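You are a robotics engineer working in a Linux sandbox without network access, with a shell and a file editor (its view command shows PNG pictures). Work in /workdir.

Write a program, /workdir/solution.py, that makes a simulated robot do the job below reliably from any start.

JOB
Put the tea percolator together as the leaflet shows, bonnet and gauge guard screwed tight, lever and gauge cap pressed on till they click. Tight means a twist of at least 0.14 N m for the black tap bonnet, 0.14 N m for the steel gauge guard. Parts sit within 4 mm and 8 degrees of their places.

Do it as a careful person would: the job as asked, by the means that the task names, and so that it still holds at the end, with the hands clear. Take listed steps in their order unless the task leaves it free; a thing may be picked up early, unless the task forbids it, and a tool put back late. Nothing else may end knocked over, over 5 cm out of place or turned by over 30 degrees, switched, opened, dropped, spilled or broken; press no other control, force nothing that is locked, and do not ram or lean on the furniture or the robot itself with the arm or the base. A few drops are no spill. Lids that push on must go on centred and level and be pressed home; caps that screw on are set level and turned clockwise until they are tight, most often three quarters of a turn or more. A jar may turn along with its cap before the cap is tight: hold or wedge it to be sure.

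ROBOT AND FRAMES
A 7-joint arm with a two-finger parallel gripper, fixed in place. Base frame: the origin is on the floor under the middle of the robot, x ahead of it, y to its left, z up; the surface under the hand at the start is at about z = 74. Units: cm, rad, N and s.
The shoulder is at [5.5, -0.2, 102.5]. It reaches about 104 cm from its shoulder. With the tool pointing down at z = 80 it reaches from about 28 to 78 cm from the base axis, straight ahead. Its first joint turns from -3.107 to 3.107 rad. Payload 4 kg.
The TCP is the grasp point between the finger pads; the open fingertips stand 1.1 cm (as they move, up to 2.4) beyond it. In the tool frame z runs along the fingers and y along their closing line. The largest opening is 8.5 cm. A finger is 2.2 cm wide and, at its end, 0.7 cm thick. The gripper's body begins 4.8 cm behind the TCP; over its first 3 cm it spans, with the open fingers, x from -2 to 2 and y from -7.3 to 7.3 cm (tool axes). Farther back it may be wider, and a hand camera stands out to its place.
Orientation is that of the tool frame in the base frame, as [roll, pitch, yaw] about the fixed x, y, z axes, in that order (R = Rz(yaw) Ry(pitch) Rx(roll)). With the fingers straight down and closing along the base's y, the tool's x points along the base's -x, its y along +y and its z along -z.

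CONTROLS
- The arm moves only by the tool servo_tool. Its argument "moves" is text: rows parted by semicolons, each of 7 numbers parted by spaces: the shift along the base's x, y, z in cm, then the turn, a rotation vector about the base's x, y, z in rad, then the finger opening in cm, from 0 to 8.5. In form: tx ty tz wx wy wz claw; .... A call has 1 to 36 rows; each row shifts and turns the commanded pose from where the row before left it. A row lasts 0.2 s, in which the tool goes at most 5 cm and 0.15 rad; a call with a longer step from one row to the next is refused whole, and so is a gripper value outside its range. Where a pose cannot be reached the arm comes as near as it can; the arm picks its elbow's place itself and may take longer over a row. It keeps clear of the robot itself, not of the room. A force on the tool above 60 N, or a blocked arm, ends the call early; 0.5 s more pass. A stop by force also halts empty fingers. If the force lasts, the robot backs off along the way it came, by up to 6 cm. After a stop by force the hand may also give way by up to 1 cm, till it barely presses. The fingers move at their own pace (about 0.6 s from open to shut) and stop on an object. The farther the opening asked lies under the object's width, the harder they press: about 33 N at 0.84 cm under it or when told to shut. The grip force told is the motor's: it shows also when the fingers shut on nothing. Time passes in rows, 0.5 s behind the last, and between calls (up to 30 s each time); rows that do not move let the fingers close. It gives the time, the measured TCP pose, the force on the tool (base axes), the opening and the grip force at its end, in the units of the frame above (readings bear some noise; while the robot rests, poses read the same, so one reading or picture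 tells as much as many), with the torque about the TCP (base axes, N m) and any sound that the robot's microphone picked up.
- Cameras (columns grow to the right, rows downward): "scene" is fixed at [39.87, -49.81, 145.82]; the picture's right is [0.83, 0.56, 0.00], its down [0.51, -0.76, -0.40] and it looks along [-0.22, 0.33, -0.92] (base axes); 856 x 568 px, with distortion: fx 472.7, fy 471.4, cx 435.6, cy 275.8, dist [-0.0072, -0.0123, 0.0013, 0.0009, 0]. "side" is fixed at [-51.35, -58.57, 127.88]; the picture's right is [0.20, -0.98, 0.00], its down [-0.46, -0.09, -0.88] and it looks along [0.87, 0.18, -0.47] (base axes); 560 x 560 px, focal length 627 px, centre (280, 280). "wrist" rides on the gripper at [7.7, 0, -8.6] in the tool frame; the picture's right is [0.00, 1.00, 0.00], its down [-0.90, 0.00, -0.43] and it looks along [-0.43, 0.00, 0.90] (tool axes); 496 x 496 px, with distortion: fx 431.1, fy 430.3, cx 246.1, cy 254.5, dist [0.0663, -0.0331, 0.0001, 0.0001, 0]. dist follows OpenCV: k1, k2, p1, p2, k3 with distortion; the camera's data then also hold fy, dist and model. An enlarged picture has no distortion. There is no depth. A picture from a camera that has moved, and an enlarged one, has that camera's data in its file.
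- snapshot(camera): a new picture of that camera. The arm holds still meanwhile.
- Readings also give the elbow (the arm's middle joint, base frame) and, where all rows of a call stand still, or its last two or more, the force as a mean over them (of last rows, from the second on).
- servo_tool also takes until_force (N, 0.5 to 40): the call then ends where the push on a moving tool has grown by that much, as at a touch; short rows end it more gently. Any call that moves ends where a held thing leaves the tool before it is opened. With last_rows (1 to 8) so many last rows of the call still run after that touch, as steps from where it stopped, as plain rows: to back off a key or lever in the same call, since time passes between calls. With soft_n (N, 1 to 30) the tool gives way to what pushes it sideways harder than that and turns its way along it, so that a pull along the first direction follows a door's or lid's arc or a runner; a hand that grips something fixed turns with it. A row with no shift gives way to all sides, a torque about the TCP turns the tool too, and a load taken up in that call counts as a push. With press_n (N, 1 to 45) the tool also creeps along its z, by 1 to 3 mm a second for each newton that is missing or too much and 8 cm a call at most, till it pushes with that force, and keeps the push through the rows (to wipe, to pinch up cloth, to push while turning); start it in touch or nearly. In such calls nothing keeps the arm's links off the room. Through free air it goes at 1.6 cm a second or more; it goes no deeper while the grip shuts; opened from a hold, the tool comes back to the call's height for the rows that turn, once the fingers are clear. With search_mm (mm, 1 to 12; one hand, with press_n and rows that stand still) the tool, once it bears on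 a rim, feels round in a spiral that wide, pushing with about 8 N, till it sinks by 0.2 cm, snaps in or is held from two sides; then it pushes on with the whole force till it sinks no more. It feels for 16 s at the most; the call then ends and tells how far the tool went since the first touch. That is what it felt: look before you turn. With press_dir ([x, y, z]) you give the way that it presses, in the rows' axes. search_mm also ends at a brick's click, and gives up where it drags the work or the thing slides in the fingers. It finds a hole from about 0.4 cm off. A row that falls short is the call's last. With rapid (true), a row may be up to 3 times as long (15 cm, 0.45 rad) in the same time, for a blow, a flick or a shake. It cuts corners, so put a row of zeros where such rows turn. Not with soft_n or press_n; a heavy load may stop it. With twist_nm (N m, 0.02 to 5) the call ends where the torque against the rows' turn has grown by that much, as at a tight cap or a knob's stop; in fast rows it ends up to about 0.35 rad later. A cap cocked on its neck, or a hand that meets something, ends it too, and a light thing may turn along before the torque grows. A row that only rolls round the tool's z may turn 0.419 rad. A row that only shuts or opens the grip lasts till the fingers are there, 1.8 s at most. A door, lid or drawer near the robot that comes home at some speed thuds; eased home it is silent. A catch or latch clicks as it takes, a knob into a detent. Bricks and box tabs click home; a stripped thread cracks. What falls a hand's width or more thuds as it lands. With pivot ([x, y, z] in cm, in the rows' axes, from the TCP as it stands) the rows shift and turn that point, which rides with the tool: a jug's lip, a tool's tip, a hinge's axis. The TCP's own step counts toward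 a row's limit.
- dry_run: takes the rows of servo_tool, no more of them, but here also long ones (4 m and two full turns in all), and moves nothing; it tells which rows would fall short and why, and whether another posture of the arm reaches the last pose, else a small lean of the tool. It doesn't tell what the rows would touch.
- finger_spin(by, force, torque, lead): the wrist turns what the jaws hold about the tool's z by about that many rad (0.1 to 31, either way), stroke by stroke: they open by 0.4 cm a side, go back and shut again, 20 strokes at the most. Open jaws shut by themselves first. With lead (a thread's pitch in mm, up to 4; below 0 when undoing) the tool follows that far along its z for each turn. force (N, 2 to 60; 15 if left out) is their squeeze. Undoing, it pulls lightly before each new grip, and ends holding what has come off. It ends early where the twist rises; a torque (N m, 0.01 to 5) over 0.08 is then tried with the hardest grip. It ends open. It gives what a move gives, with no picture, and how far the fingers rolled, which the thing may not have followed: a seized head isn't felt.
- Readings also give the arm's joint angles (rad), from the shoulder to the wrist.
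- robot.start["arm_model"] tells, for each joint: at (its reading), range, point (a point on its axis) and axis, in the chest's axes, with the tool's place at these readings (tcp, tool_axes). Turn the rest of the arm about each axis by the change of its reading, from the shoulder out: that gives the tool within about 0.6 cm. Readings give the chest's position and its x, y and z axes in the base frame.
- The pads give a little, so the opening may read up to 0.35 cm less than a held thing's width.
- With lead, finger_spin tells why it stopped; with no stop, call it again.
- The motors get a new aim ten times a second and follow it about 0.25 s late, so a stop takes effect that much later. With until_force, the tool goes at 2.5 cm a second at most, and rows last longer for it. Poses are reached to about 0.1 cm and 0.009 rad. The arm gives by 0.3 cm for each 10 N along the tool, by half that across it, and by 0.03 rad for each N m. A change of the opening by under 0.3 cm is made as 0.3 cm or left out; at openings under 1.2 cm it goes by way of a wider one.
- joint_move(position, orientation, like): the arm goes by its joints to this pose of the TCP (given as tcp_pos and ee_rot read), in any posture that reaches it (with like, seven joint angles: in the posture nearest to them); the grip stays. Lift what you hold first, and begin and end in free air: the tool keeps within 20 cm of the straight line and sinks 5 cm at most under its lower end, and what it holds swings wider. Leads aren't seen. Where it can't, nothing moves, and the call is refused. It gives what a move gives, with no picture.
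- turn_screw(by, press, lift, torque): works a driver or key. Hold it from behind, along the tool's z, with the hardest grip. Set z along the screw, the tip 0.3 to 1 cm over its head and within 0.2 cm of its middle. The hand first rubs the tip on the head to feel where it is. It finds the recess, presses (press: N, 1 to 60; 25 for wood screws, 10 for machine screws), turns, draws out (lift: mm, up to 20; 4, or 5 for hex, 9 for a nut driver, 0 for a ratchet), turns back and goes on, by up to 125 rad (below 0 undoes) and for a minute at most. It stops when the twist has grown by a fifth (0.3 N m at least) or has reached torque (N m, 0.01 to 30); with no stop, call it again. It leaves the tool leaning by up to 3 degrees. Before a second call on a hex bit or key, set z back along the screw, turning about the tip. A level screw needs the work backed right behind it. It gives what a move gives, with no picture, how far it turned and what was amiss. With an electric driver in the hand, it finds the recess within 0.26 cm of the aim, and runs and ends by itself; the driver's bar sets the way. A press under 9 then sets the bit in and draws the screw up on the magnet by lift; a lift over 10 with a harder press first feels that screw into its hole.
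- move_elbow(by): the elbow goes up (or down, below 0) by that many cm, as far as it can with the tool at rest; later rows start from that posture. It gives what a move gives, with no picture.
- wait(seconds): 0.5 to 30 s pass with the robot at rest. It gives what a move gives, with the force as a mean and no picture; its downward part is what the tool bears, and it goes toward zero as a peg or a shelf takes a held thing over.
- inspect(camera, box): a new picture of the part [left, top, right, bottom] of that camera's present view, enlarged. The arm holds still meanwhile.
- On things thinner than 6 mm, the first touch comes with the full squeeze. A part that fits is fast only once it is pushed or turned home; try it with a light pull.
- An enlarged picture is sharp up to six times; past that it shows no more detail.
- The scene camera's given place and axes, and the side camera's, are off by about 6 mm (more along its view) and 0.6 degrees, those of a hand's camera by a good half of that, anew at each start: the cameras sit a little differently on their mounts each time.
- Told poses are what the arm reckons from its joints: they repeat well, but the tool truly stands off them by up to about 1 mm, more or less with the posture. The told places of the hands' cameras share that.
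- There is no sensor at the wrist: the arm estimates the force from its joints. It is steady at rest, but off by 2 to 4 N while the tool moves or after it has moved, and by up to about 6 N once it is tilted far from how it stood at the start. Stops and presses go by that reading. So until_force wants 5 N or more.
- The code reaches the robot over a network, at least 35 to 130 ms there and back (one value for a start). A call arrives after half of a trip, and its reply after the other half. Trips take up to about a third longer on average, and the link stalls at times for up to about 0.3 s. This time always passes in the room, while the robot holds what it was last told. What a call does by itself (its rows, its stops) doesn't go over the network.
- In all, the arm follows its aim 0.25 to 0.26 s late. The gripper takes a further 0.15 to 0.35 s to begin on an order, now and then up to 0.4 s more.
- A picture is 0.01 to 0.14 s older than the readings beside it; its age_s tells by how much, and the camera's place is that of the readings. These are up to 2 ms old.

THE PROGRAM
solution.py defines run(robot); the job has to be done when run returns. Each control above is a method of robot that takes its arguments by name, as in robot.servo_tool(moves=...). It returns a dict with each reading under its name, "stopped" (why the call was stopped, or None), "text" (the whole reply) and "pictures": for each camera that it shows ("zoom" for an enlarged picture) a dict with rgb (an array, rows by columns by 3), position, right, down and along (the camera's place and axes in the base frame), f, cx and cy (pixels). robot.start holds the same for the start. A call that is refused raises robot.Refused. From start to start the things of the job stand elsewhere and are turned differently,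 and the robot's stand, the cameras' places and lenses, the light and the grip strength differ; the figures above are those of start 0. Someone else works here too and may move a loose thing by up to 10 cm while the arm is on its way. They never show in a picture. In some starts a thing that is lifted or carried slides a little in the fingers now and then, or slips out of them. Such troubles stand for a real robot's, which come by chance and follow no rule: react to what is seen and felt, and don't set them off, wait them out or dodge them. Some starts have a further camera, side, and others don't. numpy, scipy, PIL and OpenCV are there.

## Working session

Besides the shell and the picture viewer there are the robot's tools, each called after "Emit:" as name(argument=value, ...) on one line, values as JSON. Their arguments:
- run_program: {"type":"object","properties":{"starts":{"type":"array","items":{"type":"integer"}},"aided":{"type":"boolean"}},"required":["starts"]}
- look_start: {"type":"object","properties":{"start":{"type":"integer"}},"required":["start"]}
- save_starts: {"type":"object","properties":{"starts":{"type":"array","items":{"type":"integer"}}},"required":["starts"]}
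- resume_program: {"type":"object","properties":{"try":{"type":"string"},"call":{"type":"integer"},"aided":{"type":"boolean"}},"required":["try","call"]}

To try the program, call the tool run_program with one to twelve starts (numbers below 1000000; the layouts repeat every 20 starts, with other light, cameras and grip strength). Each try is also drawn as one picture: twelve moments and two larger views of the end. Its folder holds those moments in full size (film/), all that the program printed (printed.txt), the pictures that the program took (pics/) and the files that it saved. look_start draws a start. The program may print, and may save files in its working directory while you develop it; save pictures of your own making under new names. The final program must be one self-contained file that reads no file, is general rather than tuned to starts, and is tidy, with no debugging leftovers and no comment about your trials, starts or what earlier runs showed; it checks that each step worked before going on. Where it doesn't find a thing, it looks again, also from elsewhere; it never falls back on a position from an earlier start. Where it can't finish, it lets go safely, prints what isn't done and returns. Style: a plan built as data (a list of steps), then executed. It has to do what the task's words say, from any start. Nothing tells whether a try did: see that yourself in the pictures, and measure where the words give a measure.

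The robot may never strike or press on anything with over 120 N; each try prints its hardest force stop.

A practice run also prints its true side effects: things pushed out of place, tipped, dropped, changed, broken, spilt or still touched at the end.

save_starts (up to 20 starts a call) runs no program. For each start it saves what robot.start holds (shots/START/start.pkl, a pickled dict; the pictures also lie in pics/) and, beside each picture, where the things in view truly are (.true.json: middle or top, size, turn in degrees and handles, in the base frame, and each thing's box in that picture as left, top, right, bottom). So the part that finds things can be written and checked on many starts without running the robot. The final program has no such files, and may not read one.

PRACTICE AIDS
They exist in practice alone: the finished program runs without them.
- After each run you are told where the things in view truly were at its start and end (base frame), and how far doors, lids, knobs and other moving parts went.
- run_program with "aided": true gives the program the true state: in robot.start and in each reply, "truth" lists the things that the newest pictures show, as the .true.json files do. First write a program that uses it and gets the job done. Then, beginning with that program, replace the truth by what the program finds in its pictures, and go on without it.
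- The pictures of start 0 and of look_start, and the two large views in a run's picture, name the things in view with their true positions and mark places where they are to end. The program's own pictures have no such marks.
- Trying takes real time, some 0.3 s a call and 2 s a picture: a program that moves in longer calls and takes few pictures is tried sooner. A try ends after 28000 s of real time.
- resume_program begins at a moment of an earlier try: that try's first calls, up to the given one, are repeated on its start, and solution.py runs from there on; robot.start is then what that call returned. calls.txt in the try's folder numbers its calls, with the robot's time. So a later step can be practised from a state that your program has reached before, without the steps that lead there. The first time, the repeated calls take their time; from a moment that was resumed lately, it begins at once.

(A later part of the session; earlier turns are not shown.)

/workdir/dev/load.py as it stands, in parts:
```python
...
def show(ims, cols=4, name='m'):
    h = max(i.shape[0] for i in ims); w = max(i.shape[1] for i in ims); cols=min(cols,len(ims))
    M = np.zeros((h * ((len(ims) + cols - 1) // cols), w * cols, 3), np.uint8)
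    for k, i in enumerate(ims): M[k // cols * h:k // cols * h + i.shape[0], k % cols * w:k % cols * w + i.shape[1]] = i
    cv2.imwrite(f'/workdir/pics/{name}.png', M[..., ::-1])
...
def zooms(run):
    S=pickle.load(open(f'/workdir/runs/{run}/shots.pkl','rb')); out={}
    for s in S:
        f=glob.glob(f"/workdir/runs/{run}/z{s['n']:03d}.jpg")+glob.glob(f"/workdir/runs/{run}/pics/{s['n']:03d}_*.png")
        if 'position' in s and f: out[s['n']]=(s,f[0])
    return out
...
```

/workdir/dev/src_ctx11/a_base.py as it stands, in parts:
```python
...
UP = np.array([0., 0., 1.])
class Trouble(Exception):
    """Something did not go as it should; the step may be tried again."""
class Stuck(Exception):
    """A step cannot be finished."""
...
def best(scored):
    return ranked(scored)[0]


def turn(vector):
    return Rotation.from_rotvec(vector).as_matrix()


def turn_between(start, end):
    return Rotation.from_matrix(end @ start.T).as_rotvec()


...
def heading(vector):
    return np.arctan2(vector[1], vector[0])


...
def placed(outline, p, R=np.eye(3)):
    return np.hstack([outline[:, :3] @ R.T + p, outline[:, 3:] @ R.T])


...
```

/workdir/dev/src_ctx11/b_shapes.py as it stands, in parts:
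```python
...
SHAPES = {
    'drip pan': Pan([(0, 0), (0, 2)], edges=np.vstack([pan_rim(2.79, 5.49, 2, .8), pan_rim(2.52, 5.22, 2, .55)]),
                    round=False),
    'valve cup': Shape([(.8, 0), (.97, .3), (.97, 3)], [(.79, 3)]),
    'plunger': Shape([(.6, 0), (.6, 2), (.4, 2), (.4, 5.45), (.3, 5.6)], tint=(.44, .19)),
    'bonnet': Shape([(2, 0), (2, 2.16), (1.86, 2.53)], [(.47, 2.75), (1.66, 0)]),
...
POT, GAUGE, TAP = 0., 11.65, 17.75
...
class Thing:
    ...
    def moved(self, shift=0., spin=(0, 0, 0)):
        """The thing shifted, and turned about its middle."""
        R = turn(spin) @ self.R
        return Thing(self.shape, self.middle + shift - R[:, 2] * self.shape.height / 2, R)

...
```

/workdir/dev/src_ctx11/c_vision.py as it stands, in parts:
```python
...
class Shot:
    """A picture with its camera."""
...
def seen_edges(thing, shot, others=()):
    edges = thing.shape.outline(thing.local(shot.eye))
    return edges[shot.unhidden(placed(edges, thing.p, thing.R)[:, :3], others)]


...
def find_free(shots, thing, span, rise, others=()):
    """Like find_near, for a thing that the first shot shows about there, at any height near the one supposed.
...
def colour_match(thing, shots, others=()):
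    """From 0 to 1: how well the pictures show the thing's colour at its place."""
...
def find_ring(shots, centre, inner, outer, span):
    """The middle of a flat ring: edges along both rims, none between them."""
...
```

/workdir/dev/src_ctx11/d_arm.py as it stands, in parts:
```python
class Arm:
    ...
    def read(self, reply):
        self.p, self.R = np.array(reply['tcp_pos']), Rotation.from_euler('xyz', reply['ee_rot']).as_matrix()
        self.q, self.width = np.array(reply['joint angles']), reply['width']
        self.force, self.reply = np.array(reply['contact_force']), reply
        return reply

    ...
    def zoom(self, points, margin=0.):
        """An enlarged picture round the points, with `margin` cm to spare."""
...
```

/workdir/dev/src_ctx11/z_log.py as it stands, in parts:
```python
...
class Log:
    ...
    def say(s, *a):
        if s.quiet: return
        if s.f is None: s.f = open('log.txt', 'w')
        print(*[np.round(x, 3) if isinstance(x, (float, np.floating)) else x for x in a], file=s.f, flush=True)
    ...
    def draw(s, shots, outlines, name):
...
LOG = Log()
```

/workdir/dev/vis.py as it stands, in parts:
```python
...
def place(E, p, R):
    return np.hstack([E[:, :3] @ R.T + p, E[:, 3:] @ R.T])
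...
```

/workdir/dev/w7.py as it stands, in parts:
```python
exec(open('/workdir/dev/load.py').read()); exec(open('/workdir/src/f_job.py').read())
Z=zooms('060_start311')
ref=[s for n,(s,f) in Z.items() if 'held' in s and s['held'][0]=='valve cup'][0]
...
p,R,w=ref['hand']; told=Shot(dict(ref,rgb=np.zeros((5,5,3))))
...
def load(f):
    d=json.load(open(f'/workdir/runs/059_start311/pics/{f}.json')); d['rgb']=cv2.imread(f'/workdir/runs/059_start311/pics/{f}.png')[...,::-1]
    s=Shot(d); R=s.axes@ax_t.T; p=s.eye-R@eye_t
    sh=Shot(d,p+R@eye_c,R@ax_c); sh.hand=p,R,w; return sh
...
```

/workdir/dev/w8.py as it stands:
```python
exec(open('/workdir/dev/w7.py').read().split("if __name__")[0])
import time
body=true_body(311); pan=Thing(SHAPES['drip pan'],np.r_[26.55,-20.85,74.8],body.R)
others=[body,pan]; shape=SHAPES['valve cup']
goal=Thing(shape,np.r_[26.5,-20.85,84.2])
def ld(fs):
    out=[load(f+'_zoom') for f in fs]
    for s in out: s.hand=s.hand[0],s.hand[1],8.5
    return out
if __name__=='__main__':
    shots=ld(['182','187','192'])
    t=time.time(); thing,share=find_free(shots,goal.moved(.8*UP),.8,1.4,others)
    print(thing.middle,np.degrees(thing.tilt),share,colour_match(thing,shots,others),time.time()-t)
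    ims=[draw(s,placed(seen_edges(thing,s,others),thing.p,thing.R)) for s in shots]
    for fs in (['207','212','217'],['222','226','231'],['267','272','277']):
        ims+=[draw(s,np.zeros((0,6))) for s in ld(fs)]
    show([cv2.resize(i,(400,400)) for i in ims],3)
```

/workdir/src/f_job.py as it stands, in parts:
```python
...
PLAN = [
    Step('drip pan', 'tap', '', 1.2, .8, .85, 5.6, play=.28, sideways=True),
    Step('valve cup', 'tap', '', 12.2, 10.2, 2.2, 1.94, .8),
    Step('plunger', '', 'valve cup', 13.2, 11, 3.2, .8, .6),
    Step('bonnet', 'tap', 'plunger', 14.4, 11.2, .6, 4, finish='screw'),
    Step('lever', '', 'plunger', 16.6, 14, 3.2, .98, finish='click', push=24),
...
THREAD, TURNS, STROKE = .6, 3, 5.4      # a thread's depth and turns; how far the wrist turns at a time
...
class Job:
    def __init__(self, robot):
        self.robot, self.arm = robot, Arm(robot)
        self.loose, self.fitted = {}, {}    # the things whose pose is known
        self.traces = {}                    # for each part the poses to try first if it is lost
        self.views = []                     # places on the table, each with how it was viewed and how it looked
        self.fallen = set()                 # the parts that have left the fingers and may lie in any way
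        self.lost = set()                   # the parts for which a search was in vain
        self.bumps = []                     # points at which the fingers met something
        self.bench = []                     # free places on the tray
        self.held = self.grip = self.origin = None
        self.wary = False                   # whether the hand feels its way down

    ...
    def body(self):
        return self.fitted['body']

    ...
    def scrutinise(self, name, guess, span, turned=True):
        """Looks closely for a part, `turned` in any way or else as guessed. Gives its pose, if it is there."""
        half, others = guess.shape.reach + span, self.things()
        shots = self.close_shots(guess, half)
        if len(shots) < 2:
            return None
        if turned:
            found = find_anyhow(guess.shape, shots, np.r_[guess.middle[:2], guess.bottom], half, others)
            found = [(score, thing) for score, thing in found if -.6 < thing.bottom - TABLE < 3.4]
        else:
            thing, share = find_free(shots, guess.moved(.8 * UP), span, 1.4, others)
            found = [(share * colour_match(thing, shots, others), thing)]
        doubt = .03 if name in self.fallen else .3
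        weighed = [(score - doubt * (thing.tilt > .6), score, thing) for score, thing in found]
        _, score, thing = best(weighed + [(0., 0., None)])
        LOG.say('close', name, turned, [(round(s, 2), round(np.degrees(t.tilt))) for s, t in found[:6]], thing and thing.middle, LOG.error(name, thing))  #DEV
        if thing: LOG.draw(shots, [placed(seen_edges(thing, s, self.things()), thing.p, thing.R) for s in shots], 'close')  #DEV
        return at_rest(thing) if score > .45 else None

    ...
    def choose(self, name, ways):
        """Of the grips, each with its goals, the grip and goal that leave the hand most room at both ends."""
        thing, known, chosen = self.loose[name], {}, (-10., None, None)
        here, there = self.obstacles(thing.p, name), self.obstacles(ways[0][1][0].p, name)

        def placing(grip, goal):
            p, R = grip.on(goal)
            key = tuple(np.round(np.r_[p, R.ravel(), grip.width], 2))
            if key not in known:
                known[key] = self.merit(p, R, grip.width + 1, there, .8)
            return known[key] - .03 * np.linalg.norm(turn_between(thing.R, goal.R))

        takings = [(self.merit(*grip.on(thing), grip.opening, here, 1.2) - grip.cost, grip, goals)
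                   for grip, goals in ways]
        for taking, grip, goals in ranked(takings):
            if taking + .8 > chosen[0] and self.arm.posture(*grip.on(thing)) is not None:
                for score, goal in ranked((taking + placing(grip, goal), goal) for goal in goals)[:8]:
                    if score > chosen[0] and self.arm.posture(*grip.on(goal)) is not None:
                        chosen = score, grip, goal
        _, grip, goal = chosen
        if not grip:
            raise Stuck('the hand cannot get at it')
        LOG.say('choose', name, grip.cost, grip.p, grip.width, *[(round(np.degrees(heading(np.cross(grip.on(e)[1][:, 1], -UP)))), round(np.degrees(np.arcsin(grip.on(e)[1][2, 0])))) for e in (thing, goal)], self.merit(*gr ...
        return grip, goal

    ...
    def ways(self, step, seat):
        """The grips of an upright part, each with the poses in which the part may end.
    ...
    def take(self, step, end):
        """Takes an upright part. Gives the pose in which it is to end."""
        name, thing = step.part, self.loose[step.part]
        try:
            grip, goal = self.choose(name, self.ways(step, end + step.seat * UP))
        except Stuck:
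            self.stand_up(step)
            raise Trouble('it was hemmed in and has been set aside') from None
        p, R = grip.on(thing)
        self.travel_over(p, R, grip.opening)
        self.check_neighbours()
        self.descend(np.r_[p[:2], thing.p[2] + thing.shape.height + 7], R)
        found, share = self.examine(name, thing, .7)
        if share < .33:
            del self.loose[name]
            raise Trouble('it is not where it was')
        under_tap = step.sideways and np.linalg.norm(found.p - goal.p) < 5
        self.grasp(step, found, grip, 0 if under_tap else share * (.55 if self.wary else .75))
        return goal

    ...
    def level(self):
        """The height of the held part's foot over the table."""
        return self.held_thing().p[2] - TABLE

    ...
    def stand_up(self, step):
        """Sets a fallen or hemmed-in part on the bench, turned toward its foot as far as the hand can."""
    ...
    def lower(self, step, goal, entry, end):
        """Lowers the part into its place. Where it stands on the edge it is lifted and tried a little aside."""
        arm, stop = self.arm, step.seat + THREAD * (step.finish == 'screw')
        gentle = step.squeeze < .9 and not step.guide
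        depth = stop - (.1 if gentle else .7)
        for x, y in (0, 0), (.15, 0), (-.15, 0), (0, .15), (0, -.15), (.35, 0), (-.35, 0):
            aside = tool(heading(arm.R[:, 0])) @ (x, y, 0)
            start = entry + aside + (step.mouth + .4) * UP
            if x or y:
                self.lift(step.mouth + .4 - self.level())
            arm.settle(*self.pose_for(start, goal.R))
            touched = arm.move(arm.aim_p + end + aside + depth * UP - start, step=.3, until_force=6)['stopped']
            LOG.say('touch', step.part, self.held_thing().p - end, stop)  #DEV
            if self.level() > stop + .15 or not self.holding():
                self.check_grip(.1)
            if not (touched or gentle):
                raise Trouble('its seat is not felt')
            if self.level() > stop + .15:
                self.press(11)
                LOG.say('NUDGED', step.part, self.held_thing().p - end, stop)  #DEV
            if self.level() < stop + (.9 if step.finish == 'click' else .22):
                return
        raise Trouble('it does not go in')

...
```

View /workdir/pics/m.png

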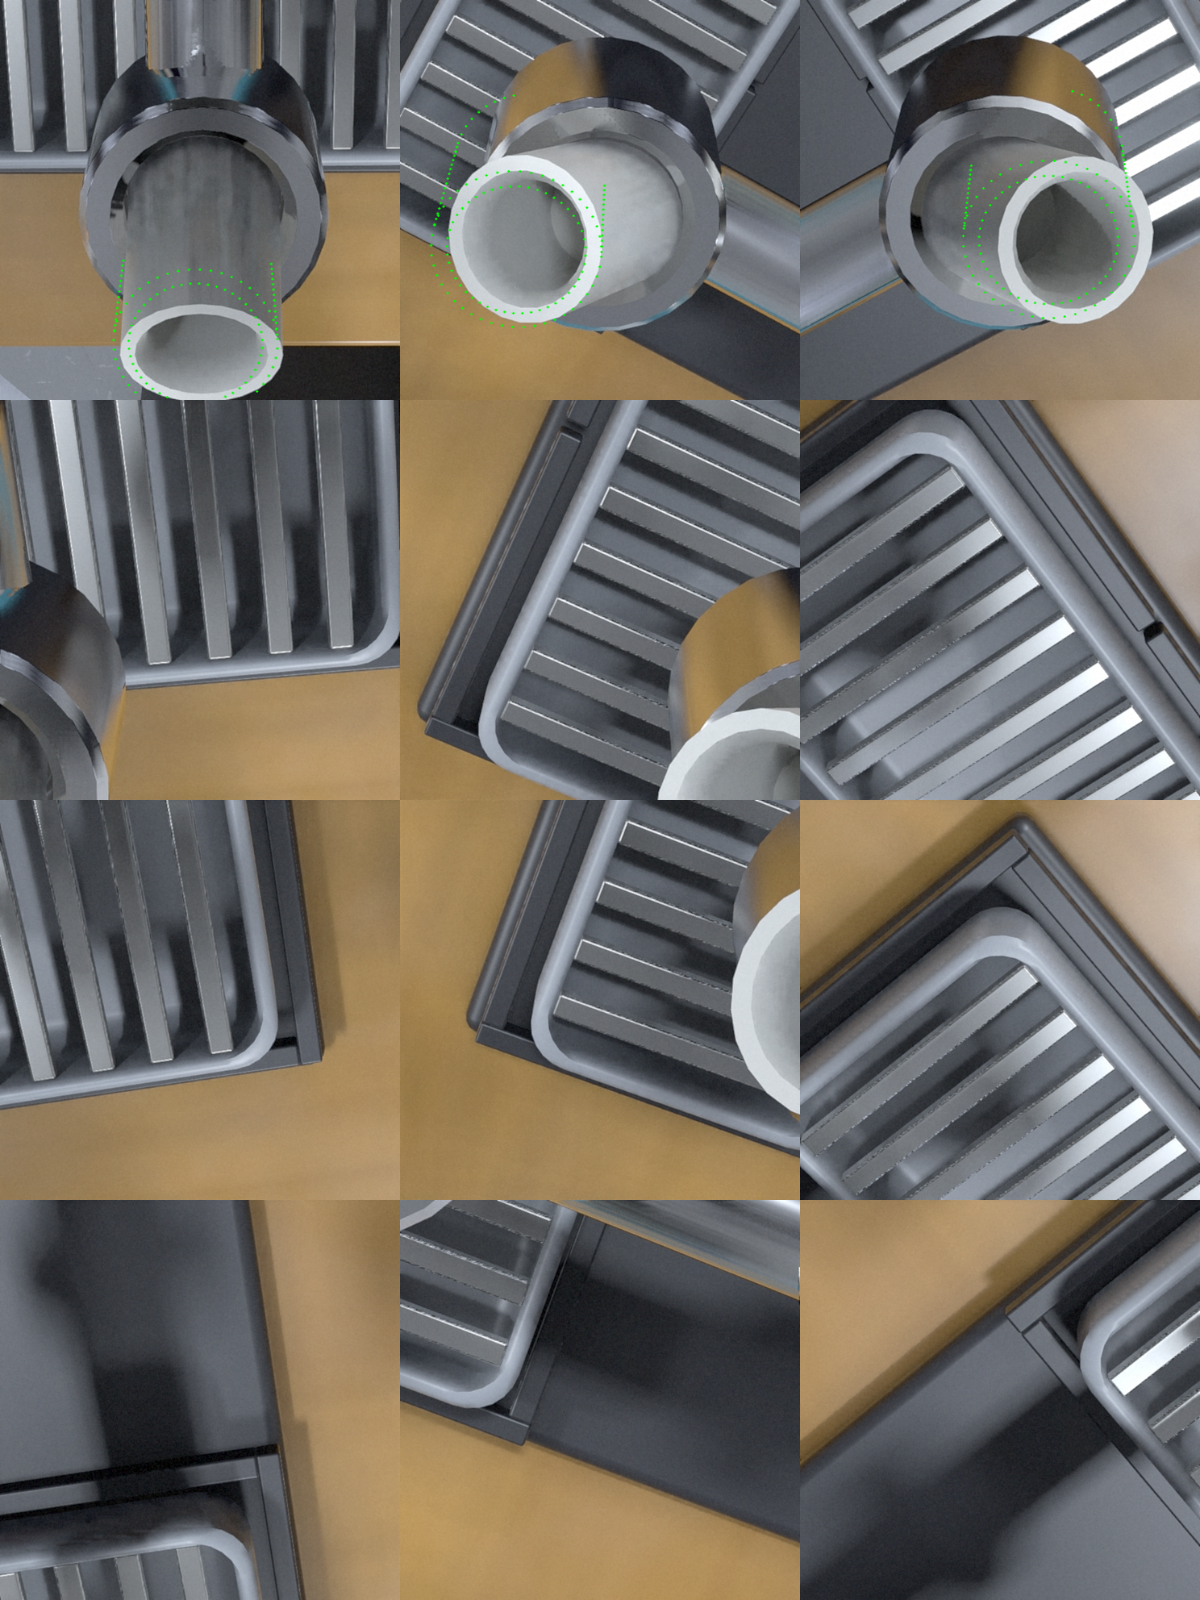

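```bash
cd /workdir; python3 - <<'E'
p='src/f_job.py'; s=open(p).read()
def sub(a,b):
    global s
    assert s.count(a)==1,(a,s.count(a)); s=s.replace(a,b)
sub('''        """Lowers the part into its place. Where it stands on the edge it is lifted and tried a little aside."""
        arm, stop = self.arm, step.seat + THREAD * (step.finish == 'screw')
        gentle = step.squeeze < .9 and not step.guide
        depth = stop - (.1 if gentle else .7)
''','''        """Lowers the part into its place. Where it stands on the edge it is lifted and tried a little aside.

        One that is well over half way in goes home when it is let go or pressed.
        """
        arm, stop = self.arm, step.seat + THREAD * (step.finish == 'screw')
        gentle = step.squeeze < .9 and not step.guide
        depth = stop - (.1 if gentle else .7)
        slack = np.clip(.4 * (step.mouth - stop) * (step.finish != 'screw'), .22, .9)
''')
sub("if self.level() < stop + (.9 if step.finish == 'click' else .22):","if self.level() < stop + slack:")
sub('''            thing, share = find_free(shots, guess.moved(.8 * UP), span, 1.4, others)
            found = [(share * colour_match(thing, shots, others), thing)]
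''','''            found = find_cocked(shots, guess, span, others)
''')
sub('''        weighed = [(score - doubt * (thing.tilt > .6), score, thing) for score, thing in found]
''','''        weighed = [(score - doubt * (thing.tilt > .6), score, thing) for score, thing in found
                   if all(np.linalg.norm(thing.middle - place) > 2 for place in self.dead_ends)]
''')
sub('''        self.bumps = []  ''','''        self.dead_ends = []                 # places where the hand cannot get at what looks like a part
        self.bumps = []  ''')
open(p,'w').write(s)
p='src/c2_search.py'; s=open(p).read()
s=s.rstrip()+'''


def find_cocked(shots, guess, span, others):
    """Scored poses of a thing that is about where it is guessed, but may stand higher, and cocked."""
    found = []
    for tip in [0 * UP] + [turn(side * UP) @ (.3, 0, 0) for side in np.radians(range(0, 360, 45))]:
        thing, share = find_free(shots, guess.moved(.8 * UP, tip), span, 1.4, others)
        found.append((share * colour_match(thing, shots, others) - .1 * tip.any(), thing))
        if found[0][0] > .55:
            break
    return found
'''
open(p,'w').write(s)
E
cat > dev/w9.py <<'E'
exec(open('/workdir/dev/w8.py').read().replace("if __name__=='__main__':","if 0:"))
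shots=ld(['182','187','192']); t=time.time()
F=find_cocked(shots,goal,.8,others); print(time.time()-t)
for s,th in F: print(round(s,2),th.middle,round(np.degrees(th.tilt)))
thing=best(F)[1]
ims=[draw(s,placed(seen_edges(thing,s,others),thing.p,thing.R)) for s in shots]
shots=ld(['097','102'])
for name,z in (('valve cup',84.2),('plunger',85),('bonnet',85.2)):
    F=find_cocked(shots,Thing(SHAPES[name],np.r_[26.5,-20.85,z]),.8,others)
    print('empty',name,[round(s,2) for s,_ in F])
show(ims,3)
E
python3 dev/w9.py; grep -n "def stand_up" -A22 src/f_job.py | head -30
```

```text
103 1141.6 274.4 95.5
2.5288939476013184
0.34 [ 25.995 -20.251  86.745] 1
0.17 [ 25.932 -20.749  85.217] 20
0.2 [ 25.701 -19.943  86.196] 19
0.21 [ 25.689 -20.186  86.48 ] 17
0.19 [ 25.758 -20.463  86.803] 17
0.31 [ 26.017 -20.632  86.798] 19
0.31 [ 26.287 -20.557  86.801] 20
0.2 [ 26.406 -20.147  86.887] 19
0.2 [ 26.43  -20.072  86.546] 18
empty valve cup [np.float64(0.38), np.float64(0.24), np.float64(0.18), np.float64(0.27), np.float64(0.25), np.float64(0.23), np.float64(0.24), np.float64(0.29), np.float64(0.23)]
empty plunger [np.float64(0.2), np.float64(-0.05), np.float64(0.15), np.float64(-0.02), np.float64(-0.02), np.float64(-0.02), np.float64(0.14), np.float64(-0.04), np.float64(-0.02)]
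empty bonnet [np.float64(0.29), np.float64(0.19), np.float64(0.19), np.float64(0.19), np.float64(0.2), np.float64(0.13), np.float64(0.19), np.float64(0.17), np.float64(0.16)]
584:    def stand_up(self, step):
585-        """Sets a fallen or hemmed-in part on the bench, turned toward its foot as far as the hand can."""
586-        name, thing, ways = step.part, self.loose[step.part], []
587-        bench = self.bench[:1] if thing.shape.squat else self.bench
588-        free = [p for p in bench if all(np.hypot(*(self.obstacles(p, name) - p).T[:2]) > thing.shape.radius + 1)]
589-        options = turnings(thing) if free else []
590-        for side, angle, cost in options:
591-            yaws = np.radians(range(0, 360, 20) if angle else range(40, 320, 20))
592-            turned = [Thing(thing.shape, thing.p, turn(yaw * UP) @ raising(side, angle) @ thing.R) for yaw in yaws]
593-            goals = [goal.moved(p - np.r_[goal.middle[:2], goal.bottom]) for goal in turned for p in free]
594-            ways += [(grip, goals) for grip in leaning_grips(thing, side, angle, cost)[:300 // len(options)]]
595-        if not ways:
596-            raise Stuck('it cannot be picked up as it lies')
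597-        grip, goal = self.choose(name, ways)
598-        p, R = grip.on(thing)
599-        self.travel(p + 6 * UP, R, grip.opening)
600-        self.grasp(step, thing, grip)
601-        self.put_down(step, goal)
602-
603-    # Fitting a part
604-
605-    def way_out(self, R):
606-        """The way from under the tap toward the hand, for the held pan turned by R."""
```

View /workdir/pics/m.png

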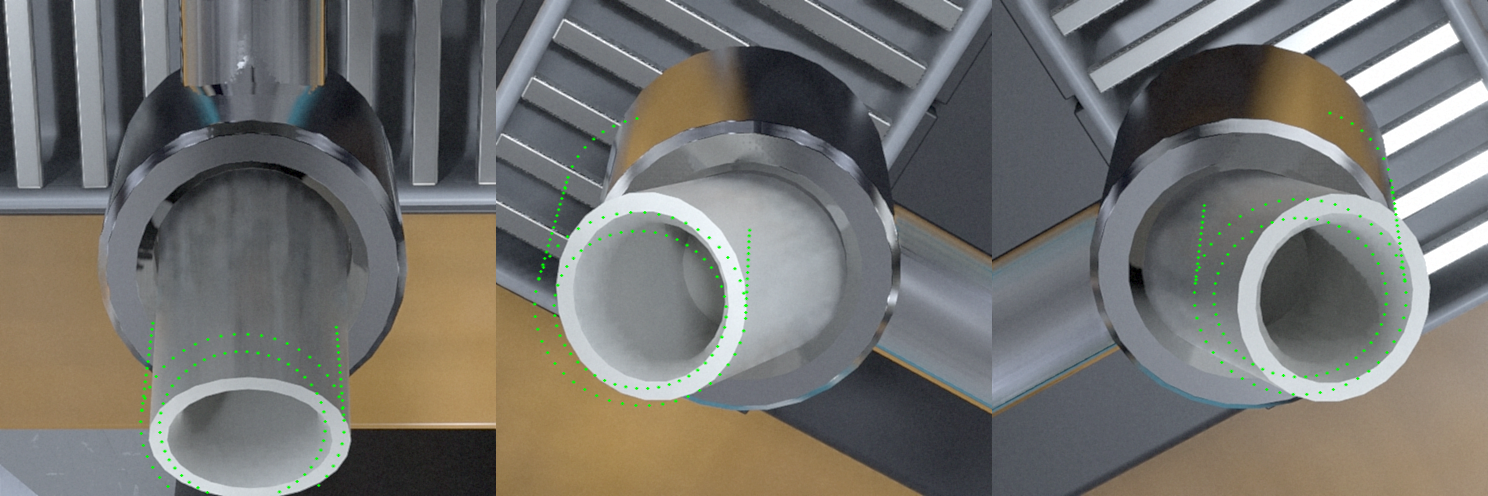

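```bash
cd /workdir; cat > dev/w9.py <<'E'
exec(open('/workdir/dev/w8.py').read().replace("if __name__=='__main__':","if 0:"))
shots=ld(['182','187','192']); t=time.time()
F=find_cocked(shots,goal,.8,others)
thing=best(F[1:])[1]
for k in range(5):
    thing,share=find_free(shots,thing,.4,.4,others); print(round(share,2),thing.middle,round(np.degrees(thing.tilt)),np.degrees(heading(thing.R[:,2])))
ims=[draw(s,placed(seen_edges(thing,s,others),thing.p,thing.R)) for s in shots]
for tilt in (.35,.45,.55):
  for az in (120,135,150):
    g=Thing(shape,np.array([0,0,0.]),turn(turn(np.radians(az+90)*UP)@(tilt,0,0))); g=g.moved(np.array([26.3,-20.5,86.8])-g.middle)
    th,share=find_free(shots,g,.8,1.4,others); print(tilt,az,round(share,2),th.middle,round(np.degrees(th.tilt)),np.degrees(heading(th.R[:,2])))
show(ims,3)
E
python3 dev/w9.py
```

```text
103 1141.6 274.4 95.5
0.53 [ 26.318 -20.645  86.761] 26 134.3605552179555
0.53 [ 26.325 -20.64   86.895] 27 133.89224790939699
0.5 [ 26.355 -20.642  86.926] 27 135.1451796512597
0.52 [ 26.484 -20.627  86.771] 26 133.92129594440732
0.51 [ 26.324 -20.666  86.876] 27 134.0356734394055
0.35 120 0.41 [ 26.305 -20.622  86.898] 22 131.01179754813396
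0.35 135 0.29 [ 26.316 -20.542  86.849] 21 132.46277714100688
0.35 150 0.33 [ 26.425 -20.399  86.866] 21 151.64018914641755
0.45 120 0.52 [ 26.42  -20.662  86.673] 26 130.93867065008996
0.45 135 0.36 [ 26.374 -20.642  86.787] 26 132.69389542603793
0.45 150 0.33 [ 26.542 -20.495  86.888] 27 148.43557704306986
0.55 120 0.36 [ 26.296 -20.823  86.808] 30 123.16319516626847
0.55 135 0.33 [ 26.493 -20.693  87.133] 32 135.1372284981403
0.55 150 0.35 [ 26.67  -20.499  86.944] 33 150.678782429115
```

View /workdir/pics/m.png

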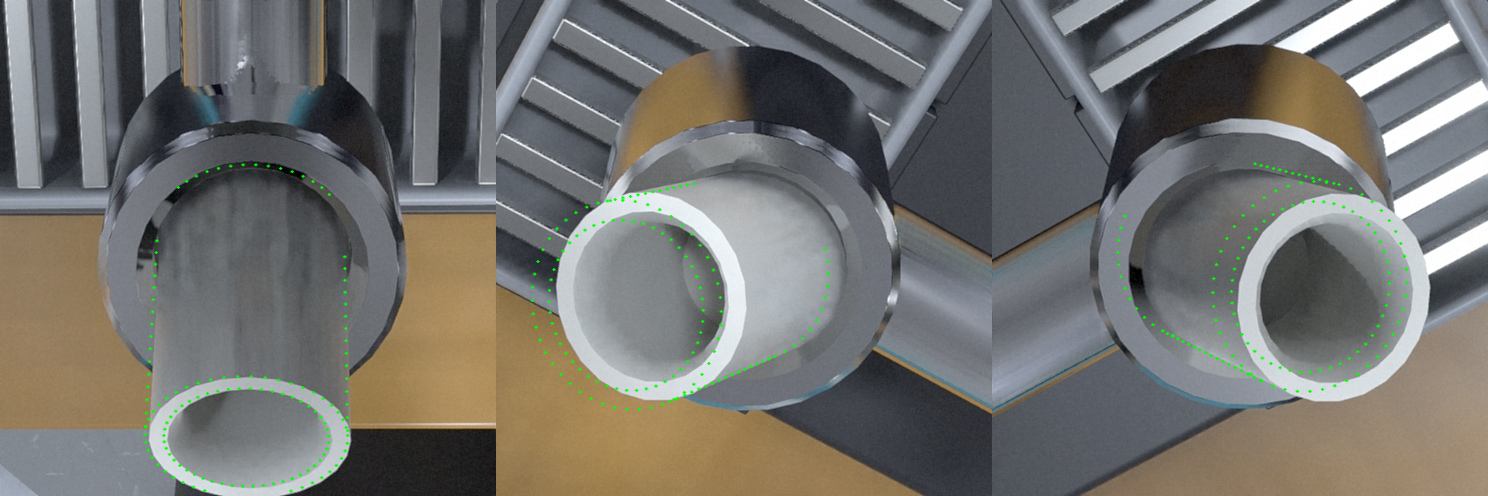

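```bash
cd /workdir; cat > dev/w10.py <<'E'
exec(open('/workdir/dev/w8.py').read().replace("if __name__=='__main__':","if 0:"))
for s in ld(['097','102']): print(find_ring([s],np.array([26.5,-20.85,86.2]),1.19,1.595,.7), s.hand[1][:,1])
import glob
for r in ('059_start311','060_start311'):
    f=sorted(glob.glob(f'/workdir/runs/{r}/pics/*zoom.json'))[0]; print(f,open(f).read())
a=[cv2.imread(sorted(glob.glob(f'/workdir/runs/{r}/pics/*zoom.png'))[0]).astype(float) for r in ('059_start311','060_start311')]
print(cv2.phaseCorrelate(a[0].mean(2),a[1].mean(2)))
print(eye_t,eye_c); print(turn_between(ax_t,ax_c))
E
python3 dev/w10.py
```

```text
103 1141.6 274.4 95.5
[ 26.587 -20.648  86.2  ] [-0.711  0.703 -0.   ]
[ 26.703 -20.966  86.2  ] [ 0.71  -0.704 -0.002]
/workdir/runs/059_start311/pics/002_zoom.json {"position": [38.73, -6.95, 112.17], "right": [-0.002, 1.0, 0.0002], "down": [0.9029, 0.0017, 0.4297], "along": [0.4297, 0.001, -0.9029], "f": 1099.1, "cx": -28.6, "cy": 42.1, "age_s": 0.042}
/workdir/runs/060_start311/pics/002_zoom.json {"position": [38.73, -6.95, 112.17], "right": [-0.002, 1.0, 0.0002], "down": [0.9029, 0.0017, 0.4298], "along": [0.4298, 0.001, -0.9029], "f": 1099.1, "cx": -28.6, "cy": 42.1, "age_s": 0.045}
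((0.005135467228313928, -0.0062133325520790095), 0.9999785141288529)
[ 7.726 -0.165 -8.707] [ 7.657  0.267 -8.743]
[ 0.002 -0.004 -0.003]
```

```bash
cd /workdir; cat > dev/w11.py <<'E'
exec(open('/workdir/dev/load.py').read())
Z=zooms('060_start311')
for n,(s,f) in list(Z.items())[::3]:
    p,R,w=s['hand']; told=Shot(dict(s,rgb=np.zeros((5,5,3))))
    print(n,(told.eye-p)@R,(s['eye']-p)@R, turn_between(R.T@told.axes,R.T@s['axes']))
E
python3 dev/w11.py
```

```text
2 [ 7.52   0.039 -8.7  ] [ 7.69 -0.   -8.72] [ 0.    -0.     0.001]
6 [ 7.52   0.039 -8.7  ] [ 7.69 -0.   -8.72] [ 0.    -0.     0.001]
16 [ 7.792  0.026 -8.76 ] [ 7.617  0.267 -8.778] [ 0.003  0.    -0.003]
21 [ 7.831 -0.038 -8.633] [ 7.657  0.267 -8.743] [ 0.    -0.003 -0.003]
25 [ 7.777 -0.097 -8.548] [ 7.657  0.267 -8.743] [ 0.    -0.003 -0.002]
29 [ 7.696 -0.049 -8.709] [ 7.657  0.267 -8.743] [ 0.003 -0.003 -0.004]
32 [ 7.698 -0.132 -8.719] [ 7.657  0.267 -8.743] [ 0.004 -0.003 -0.003]
36 [ 7.709 -0.158 -8.692] [ 7.657  0.267 -8.743] [ 0.001 -0.001 -0.002]
44 [ 7.803  0.027 -8.696] [ 7.657  0.267 -8.743] [ 0.002 -0.004 -0.003]
52 [ 7.804  0.062 -8.676] [ 7.657  0.267 -8.743] [ 0.002 -0.003 -0.003]
70 [ 7.798  0.043 -8.739] [ 7.657  0.267 -8.743] [ 0.003 -0.004 -0.003]
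75 [ 7.77  -0.154 -8.663] [ 7.657  0.267 -8.743] [ 0.001 -0.004 -0.001]
79 [ 7.722 -0.25  -8.702] [ 7.657  0.267 -8.743] [ 0.003 -0.004 -0.001]
84 [ 7.559 -0.036 -8.658] [ 7.657  0.267 -8.743] [ 0.001 -0.003 -0.003]
93 [ 7.693 -0.135 -8.689] [ 7.657  0.267 -8.743] [ 0.001 -0.003 -0.003]
103 [ 7.726 -0.165 -8.707] [ 7.657  0.267 -8.743] [ 0.002 -0.004 -0.003]
```

```bash
cd /workdir; python3 - <<'E'
p='src/c2_search.py'; s=open(p).read()
s=s[:s.index('def find_cocked')]+'''def find_cocked(shots, guess, span, others):
    """Scored poses of a thing that is about where it is guessed, but may stand higher, and cocked."""
    def look(thing, span, rise):
        thing, share = find_free(shots, thing, span, rise, others)
        return share * colour_match(thing, shots, others), thing

    as_guessed = look(guess.moved(.8 * UP), span, 1.4)
    if as_guessed[0] > .55:
        return [as_guessed]
    tips = [turn(side * UP) @ (.35, 0, 0) for side in np.radians(range(0, 360, 45))]
    score, thing = look(best(look(guess.moved(.8 * UP, tip), span, 1.4) for tip in tips)[1], .4, .4)
    return [as_guessed, (score - .1, thing)]
'''
open(p,'w').write(s)
p='src/f_job.py'; s=open(p).read()
def sub(a,b):
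    global s
    assert s.count(a)==1,(a,s.count(a)); s=s.replace(a,b)
sub('''the grip and goal that leave the hand most room at both ends."""''','''the grip and goal, if any, that leave the hand most room at both ends."""''')
sub('''        if not grip:
            raise Stuck('the hand cannot get at it')
        LOG.say('choose',''','''        if grip: LOG.say('choose',''')
sub('''        try:
            grip, goal = self.choose(name, self.ways(step, end + step.seat * UP))
        except Stuck:
            self.stand_up(step)
            raise Trouble('it was hemmed in and has been set aside') from None
''','''        grip, goal = self.choose(name, self.ways(step, end + step.seat * UP))
        if not grip:
            self.stand_up(step)
            raise Trouble('it was hemmed in and has been set aside')
''')
sub('''        if not ways:
            raise Stuck('it cannot be picked up as it lies')
        grip, goal = self.choose(name, ways)
''','''        grip, goal = self.choose(name, ways) if ways else (None, None)
        if not grip:
            self.dead_ends.append(self.loose.pop(name).middle)
            raise Trouble('the hand cannot get at what looks like it')
''')
open(p,'w').write(s)
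E
cat > src/e_cocked.py <<'E'


ALL = list(SHAPES)
del PLAN[3:]
Job.missing = lambda self: [n for n in ALL if n not in self.loose and n not in self.fitted]
_prepare = Job.prepare
def prepare(self, step):
    if step.part == 'drip pan' and not self.bench:
        seat = self.body.p + self.body.R @ (TAP, 0, 0)
        self.traces['valve cup'] = [Thing(SHAPES['valve cup'], seat + 10.2 * UP)]
        self.loose.pop('valve cup', None)
        self.loose['drip pan'] = Thing(SHAPES['drip pan'], seat + .8 * UP, self.body.R)
        self.bench = [np.array([21.6, -47.7, 74.4])]
    _prepare(self, step)
Job.prepare = prepare
_measure = Job.measure
def measure(self, step):
    if step.part == 'drip pan':
        return [self.body.p + self.body.R @ (TAP, 0, 0)] * 2
    return _measure(self, step)
Job.measure = measure
E
./build.sh f_job.py e_cocked.py; awk 'length>120 && !/#DEV/' src/[a-df]_*.py src/c2_search.py
```

```text
(no output)
```

Emit:
resume_program(try="059_start311", call=152, aided=true)

```text
start 311: the program ran to its end; ended at 371 s after 128 calls; force stops 0; side effects: none; picture: runs/063_start311/film.png
truly, at the start (base frame, cm): tea percolator middle [34.3, -28.6, 85.2], turned -135.0 degrees; white valve cup middle [32.2, -52.0, 75.9], turned -135.0 degrees; brass plunger middle [13.8, -35.0, 77.2], turned -135.0 degrees; orange gauge seal middle [17.6, -66.1, 75.2], turned -135.0 degrees; clear gauge tube middle [9.6, -39.2, 78.7], turned -135.0 degrees; steel riser stem middle [2.0, -47.2, 80.8], turned -135.0 degrees; steel tea basket middle [68.7, -10.0, 76.4], turned 12.0 degrees; steel basket cover middle [61.6, -21.3, 75.7], turned 132.0 degrees; percolator lid middle [50.9, -5.6, 76.8], turned -135.0 degrees; grey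 drip pan middle [21.6, -47.7, 75.4], turned -135.0 degrees; black tap bonnet middle [26.5, -56.9, 75.8], turned -135.0 degrees; red tap lever middle [22.1, -61.7, 77.5], turned -135.0 degrees; steel gauge guard middle [10.6, -49.5, 78.9], turned -135.0 degrees; blue gauge cap middle [5.9, -54.2, 75.9], turned -135.0 degrees; teal parts tray middle [55.9, -10.6, 74.7], turned -135.0 degrees
truly, at the end (base frame, cm): tea percolator middle [34.3, -28.6, 85.2], turned -135.0 degrees; white valve cup middle [26.5, -20.8, 85.7], turned -165.0 degrees; brass plunger middle [26.5, -20.7, 87.8], turned -130.0 degrees; orange gauge seal middle [17.6, -66.1, 75.2], turned -135.0 degrees; clear gauge tube middle [9.6, -39.2, 78.7], turned -135.0 degrees; steel riser stem middle [2.0, -47.2, 80.8], turned -135.0 degrees; steel tea basket middle [68.7, -10.0, 76.4], turned 12.0 degrees; steel basket cover middle [61.6, -21.3, 75.7], turned 132.0 degrees; percolator lid middle [50.9, -5.6, 76.8], turned -135.0 degrees; grey drip pan middle [26.6, -20.8, 75.8], turned -135.0 degrees; black tap bonnet middle [26.5, -56.9, 75.8], turned -135.0 degrees; red tap lever middle [22.1, -61.7, 77.5], turned -135.0 degrees; steel gauge guard middle [10.6, -49.5, 78.9], turned -135.0 degrees; blue gauge cap middle [5.9, -54.2, 75.9], turned -135.0 degrees; teal parts tray middle [16.3, -50.2, 75.1], turned -135.0 degrees; teal parts tray middle [55.9, -10.6, 74.7], turned -135.0 degrees
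real 154 calls 128 q3 0.67 jumps 0
```

```bash
cd /workdir; grep -E "STEP|close|choose|examine|in hand|touch|released|NUDGED|MOVED" runs/063_start311/log.txt | cut -c1-200
```

```text
STEP drip pan 0 real 43.876
close valve cup False [(0.3, 1), (0.81, 26)] [ 26.266 -20.611  86.782] err [-0.03 -0.01  0.08] tilt 26
STEP valve cup 0 real 99.368
choose valve cup 0.356 [ 0.223 -0.223  4.802] 1.94 (-45, 9) (-90, -17) 1.2 0.218
examine valve cup [ 26.759 -21.102  85.435] [ 0.031 -0.018 -0.   ] 3.041 0.962 1 err [-0.   -0.03  0.08] tilt 26
examine valve cup [ 26.724 -21.09   85.398] [-0.036  0.012 -0.037] 3.04 0.932 1 err [-0.04 -0.02  0.04] tilt 26
touch valve cup [ 0.03  -0.01  10.292] 10.2
examine valve cup [ 26.486 -20.804  84.219] [ 0.009 -0.012  0.019] -45.049 0.945 1 err [-0.01 -0.    0.02] tilt 0
released valve cup 0.025 0.945
STEP plunger 0 real 131.878
choose plunger 0.0 [0.    0.    5.598] 0.8 (-75, 0) (-45, 0) 1.198 0.8
examine plunger [ 13.789 -35.018  74.396] [ 0.012 -0.11  -0.004] -0.0 0.63 1 err [-0.01 -0.02 -0.  ] tilt 0
examine plunger [ 13.786 -34.956  74.396] [-0.002  0.062 -0.   ] -0.0 0.641 1 err [-0.01  0.04 -0.  ] tilt 0
in hand plunger [-0.083 -0.    -0.   ] -0.001 0.567 true offset [-0.029  0.041 -0.053] 1 w 0.8 37.6
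touch plunger [-0.013  0.104 10.917] 11.0
examine plunger [ 26.455 -20.696  85.   ] [-0.037  0.096 -0.   ] 30.0 0.737 1 err [-0.04  0.   -0.  ] tilt 0
released plunger 0.103 0.737
```

```bash
cd /workdir; ./build.sh f_job.py
```

```text
(no output)
```

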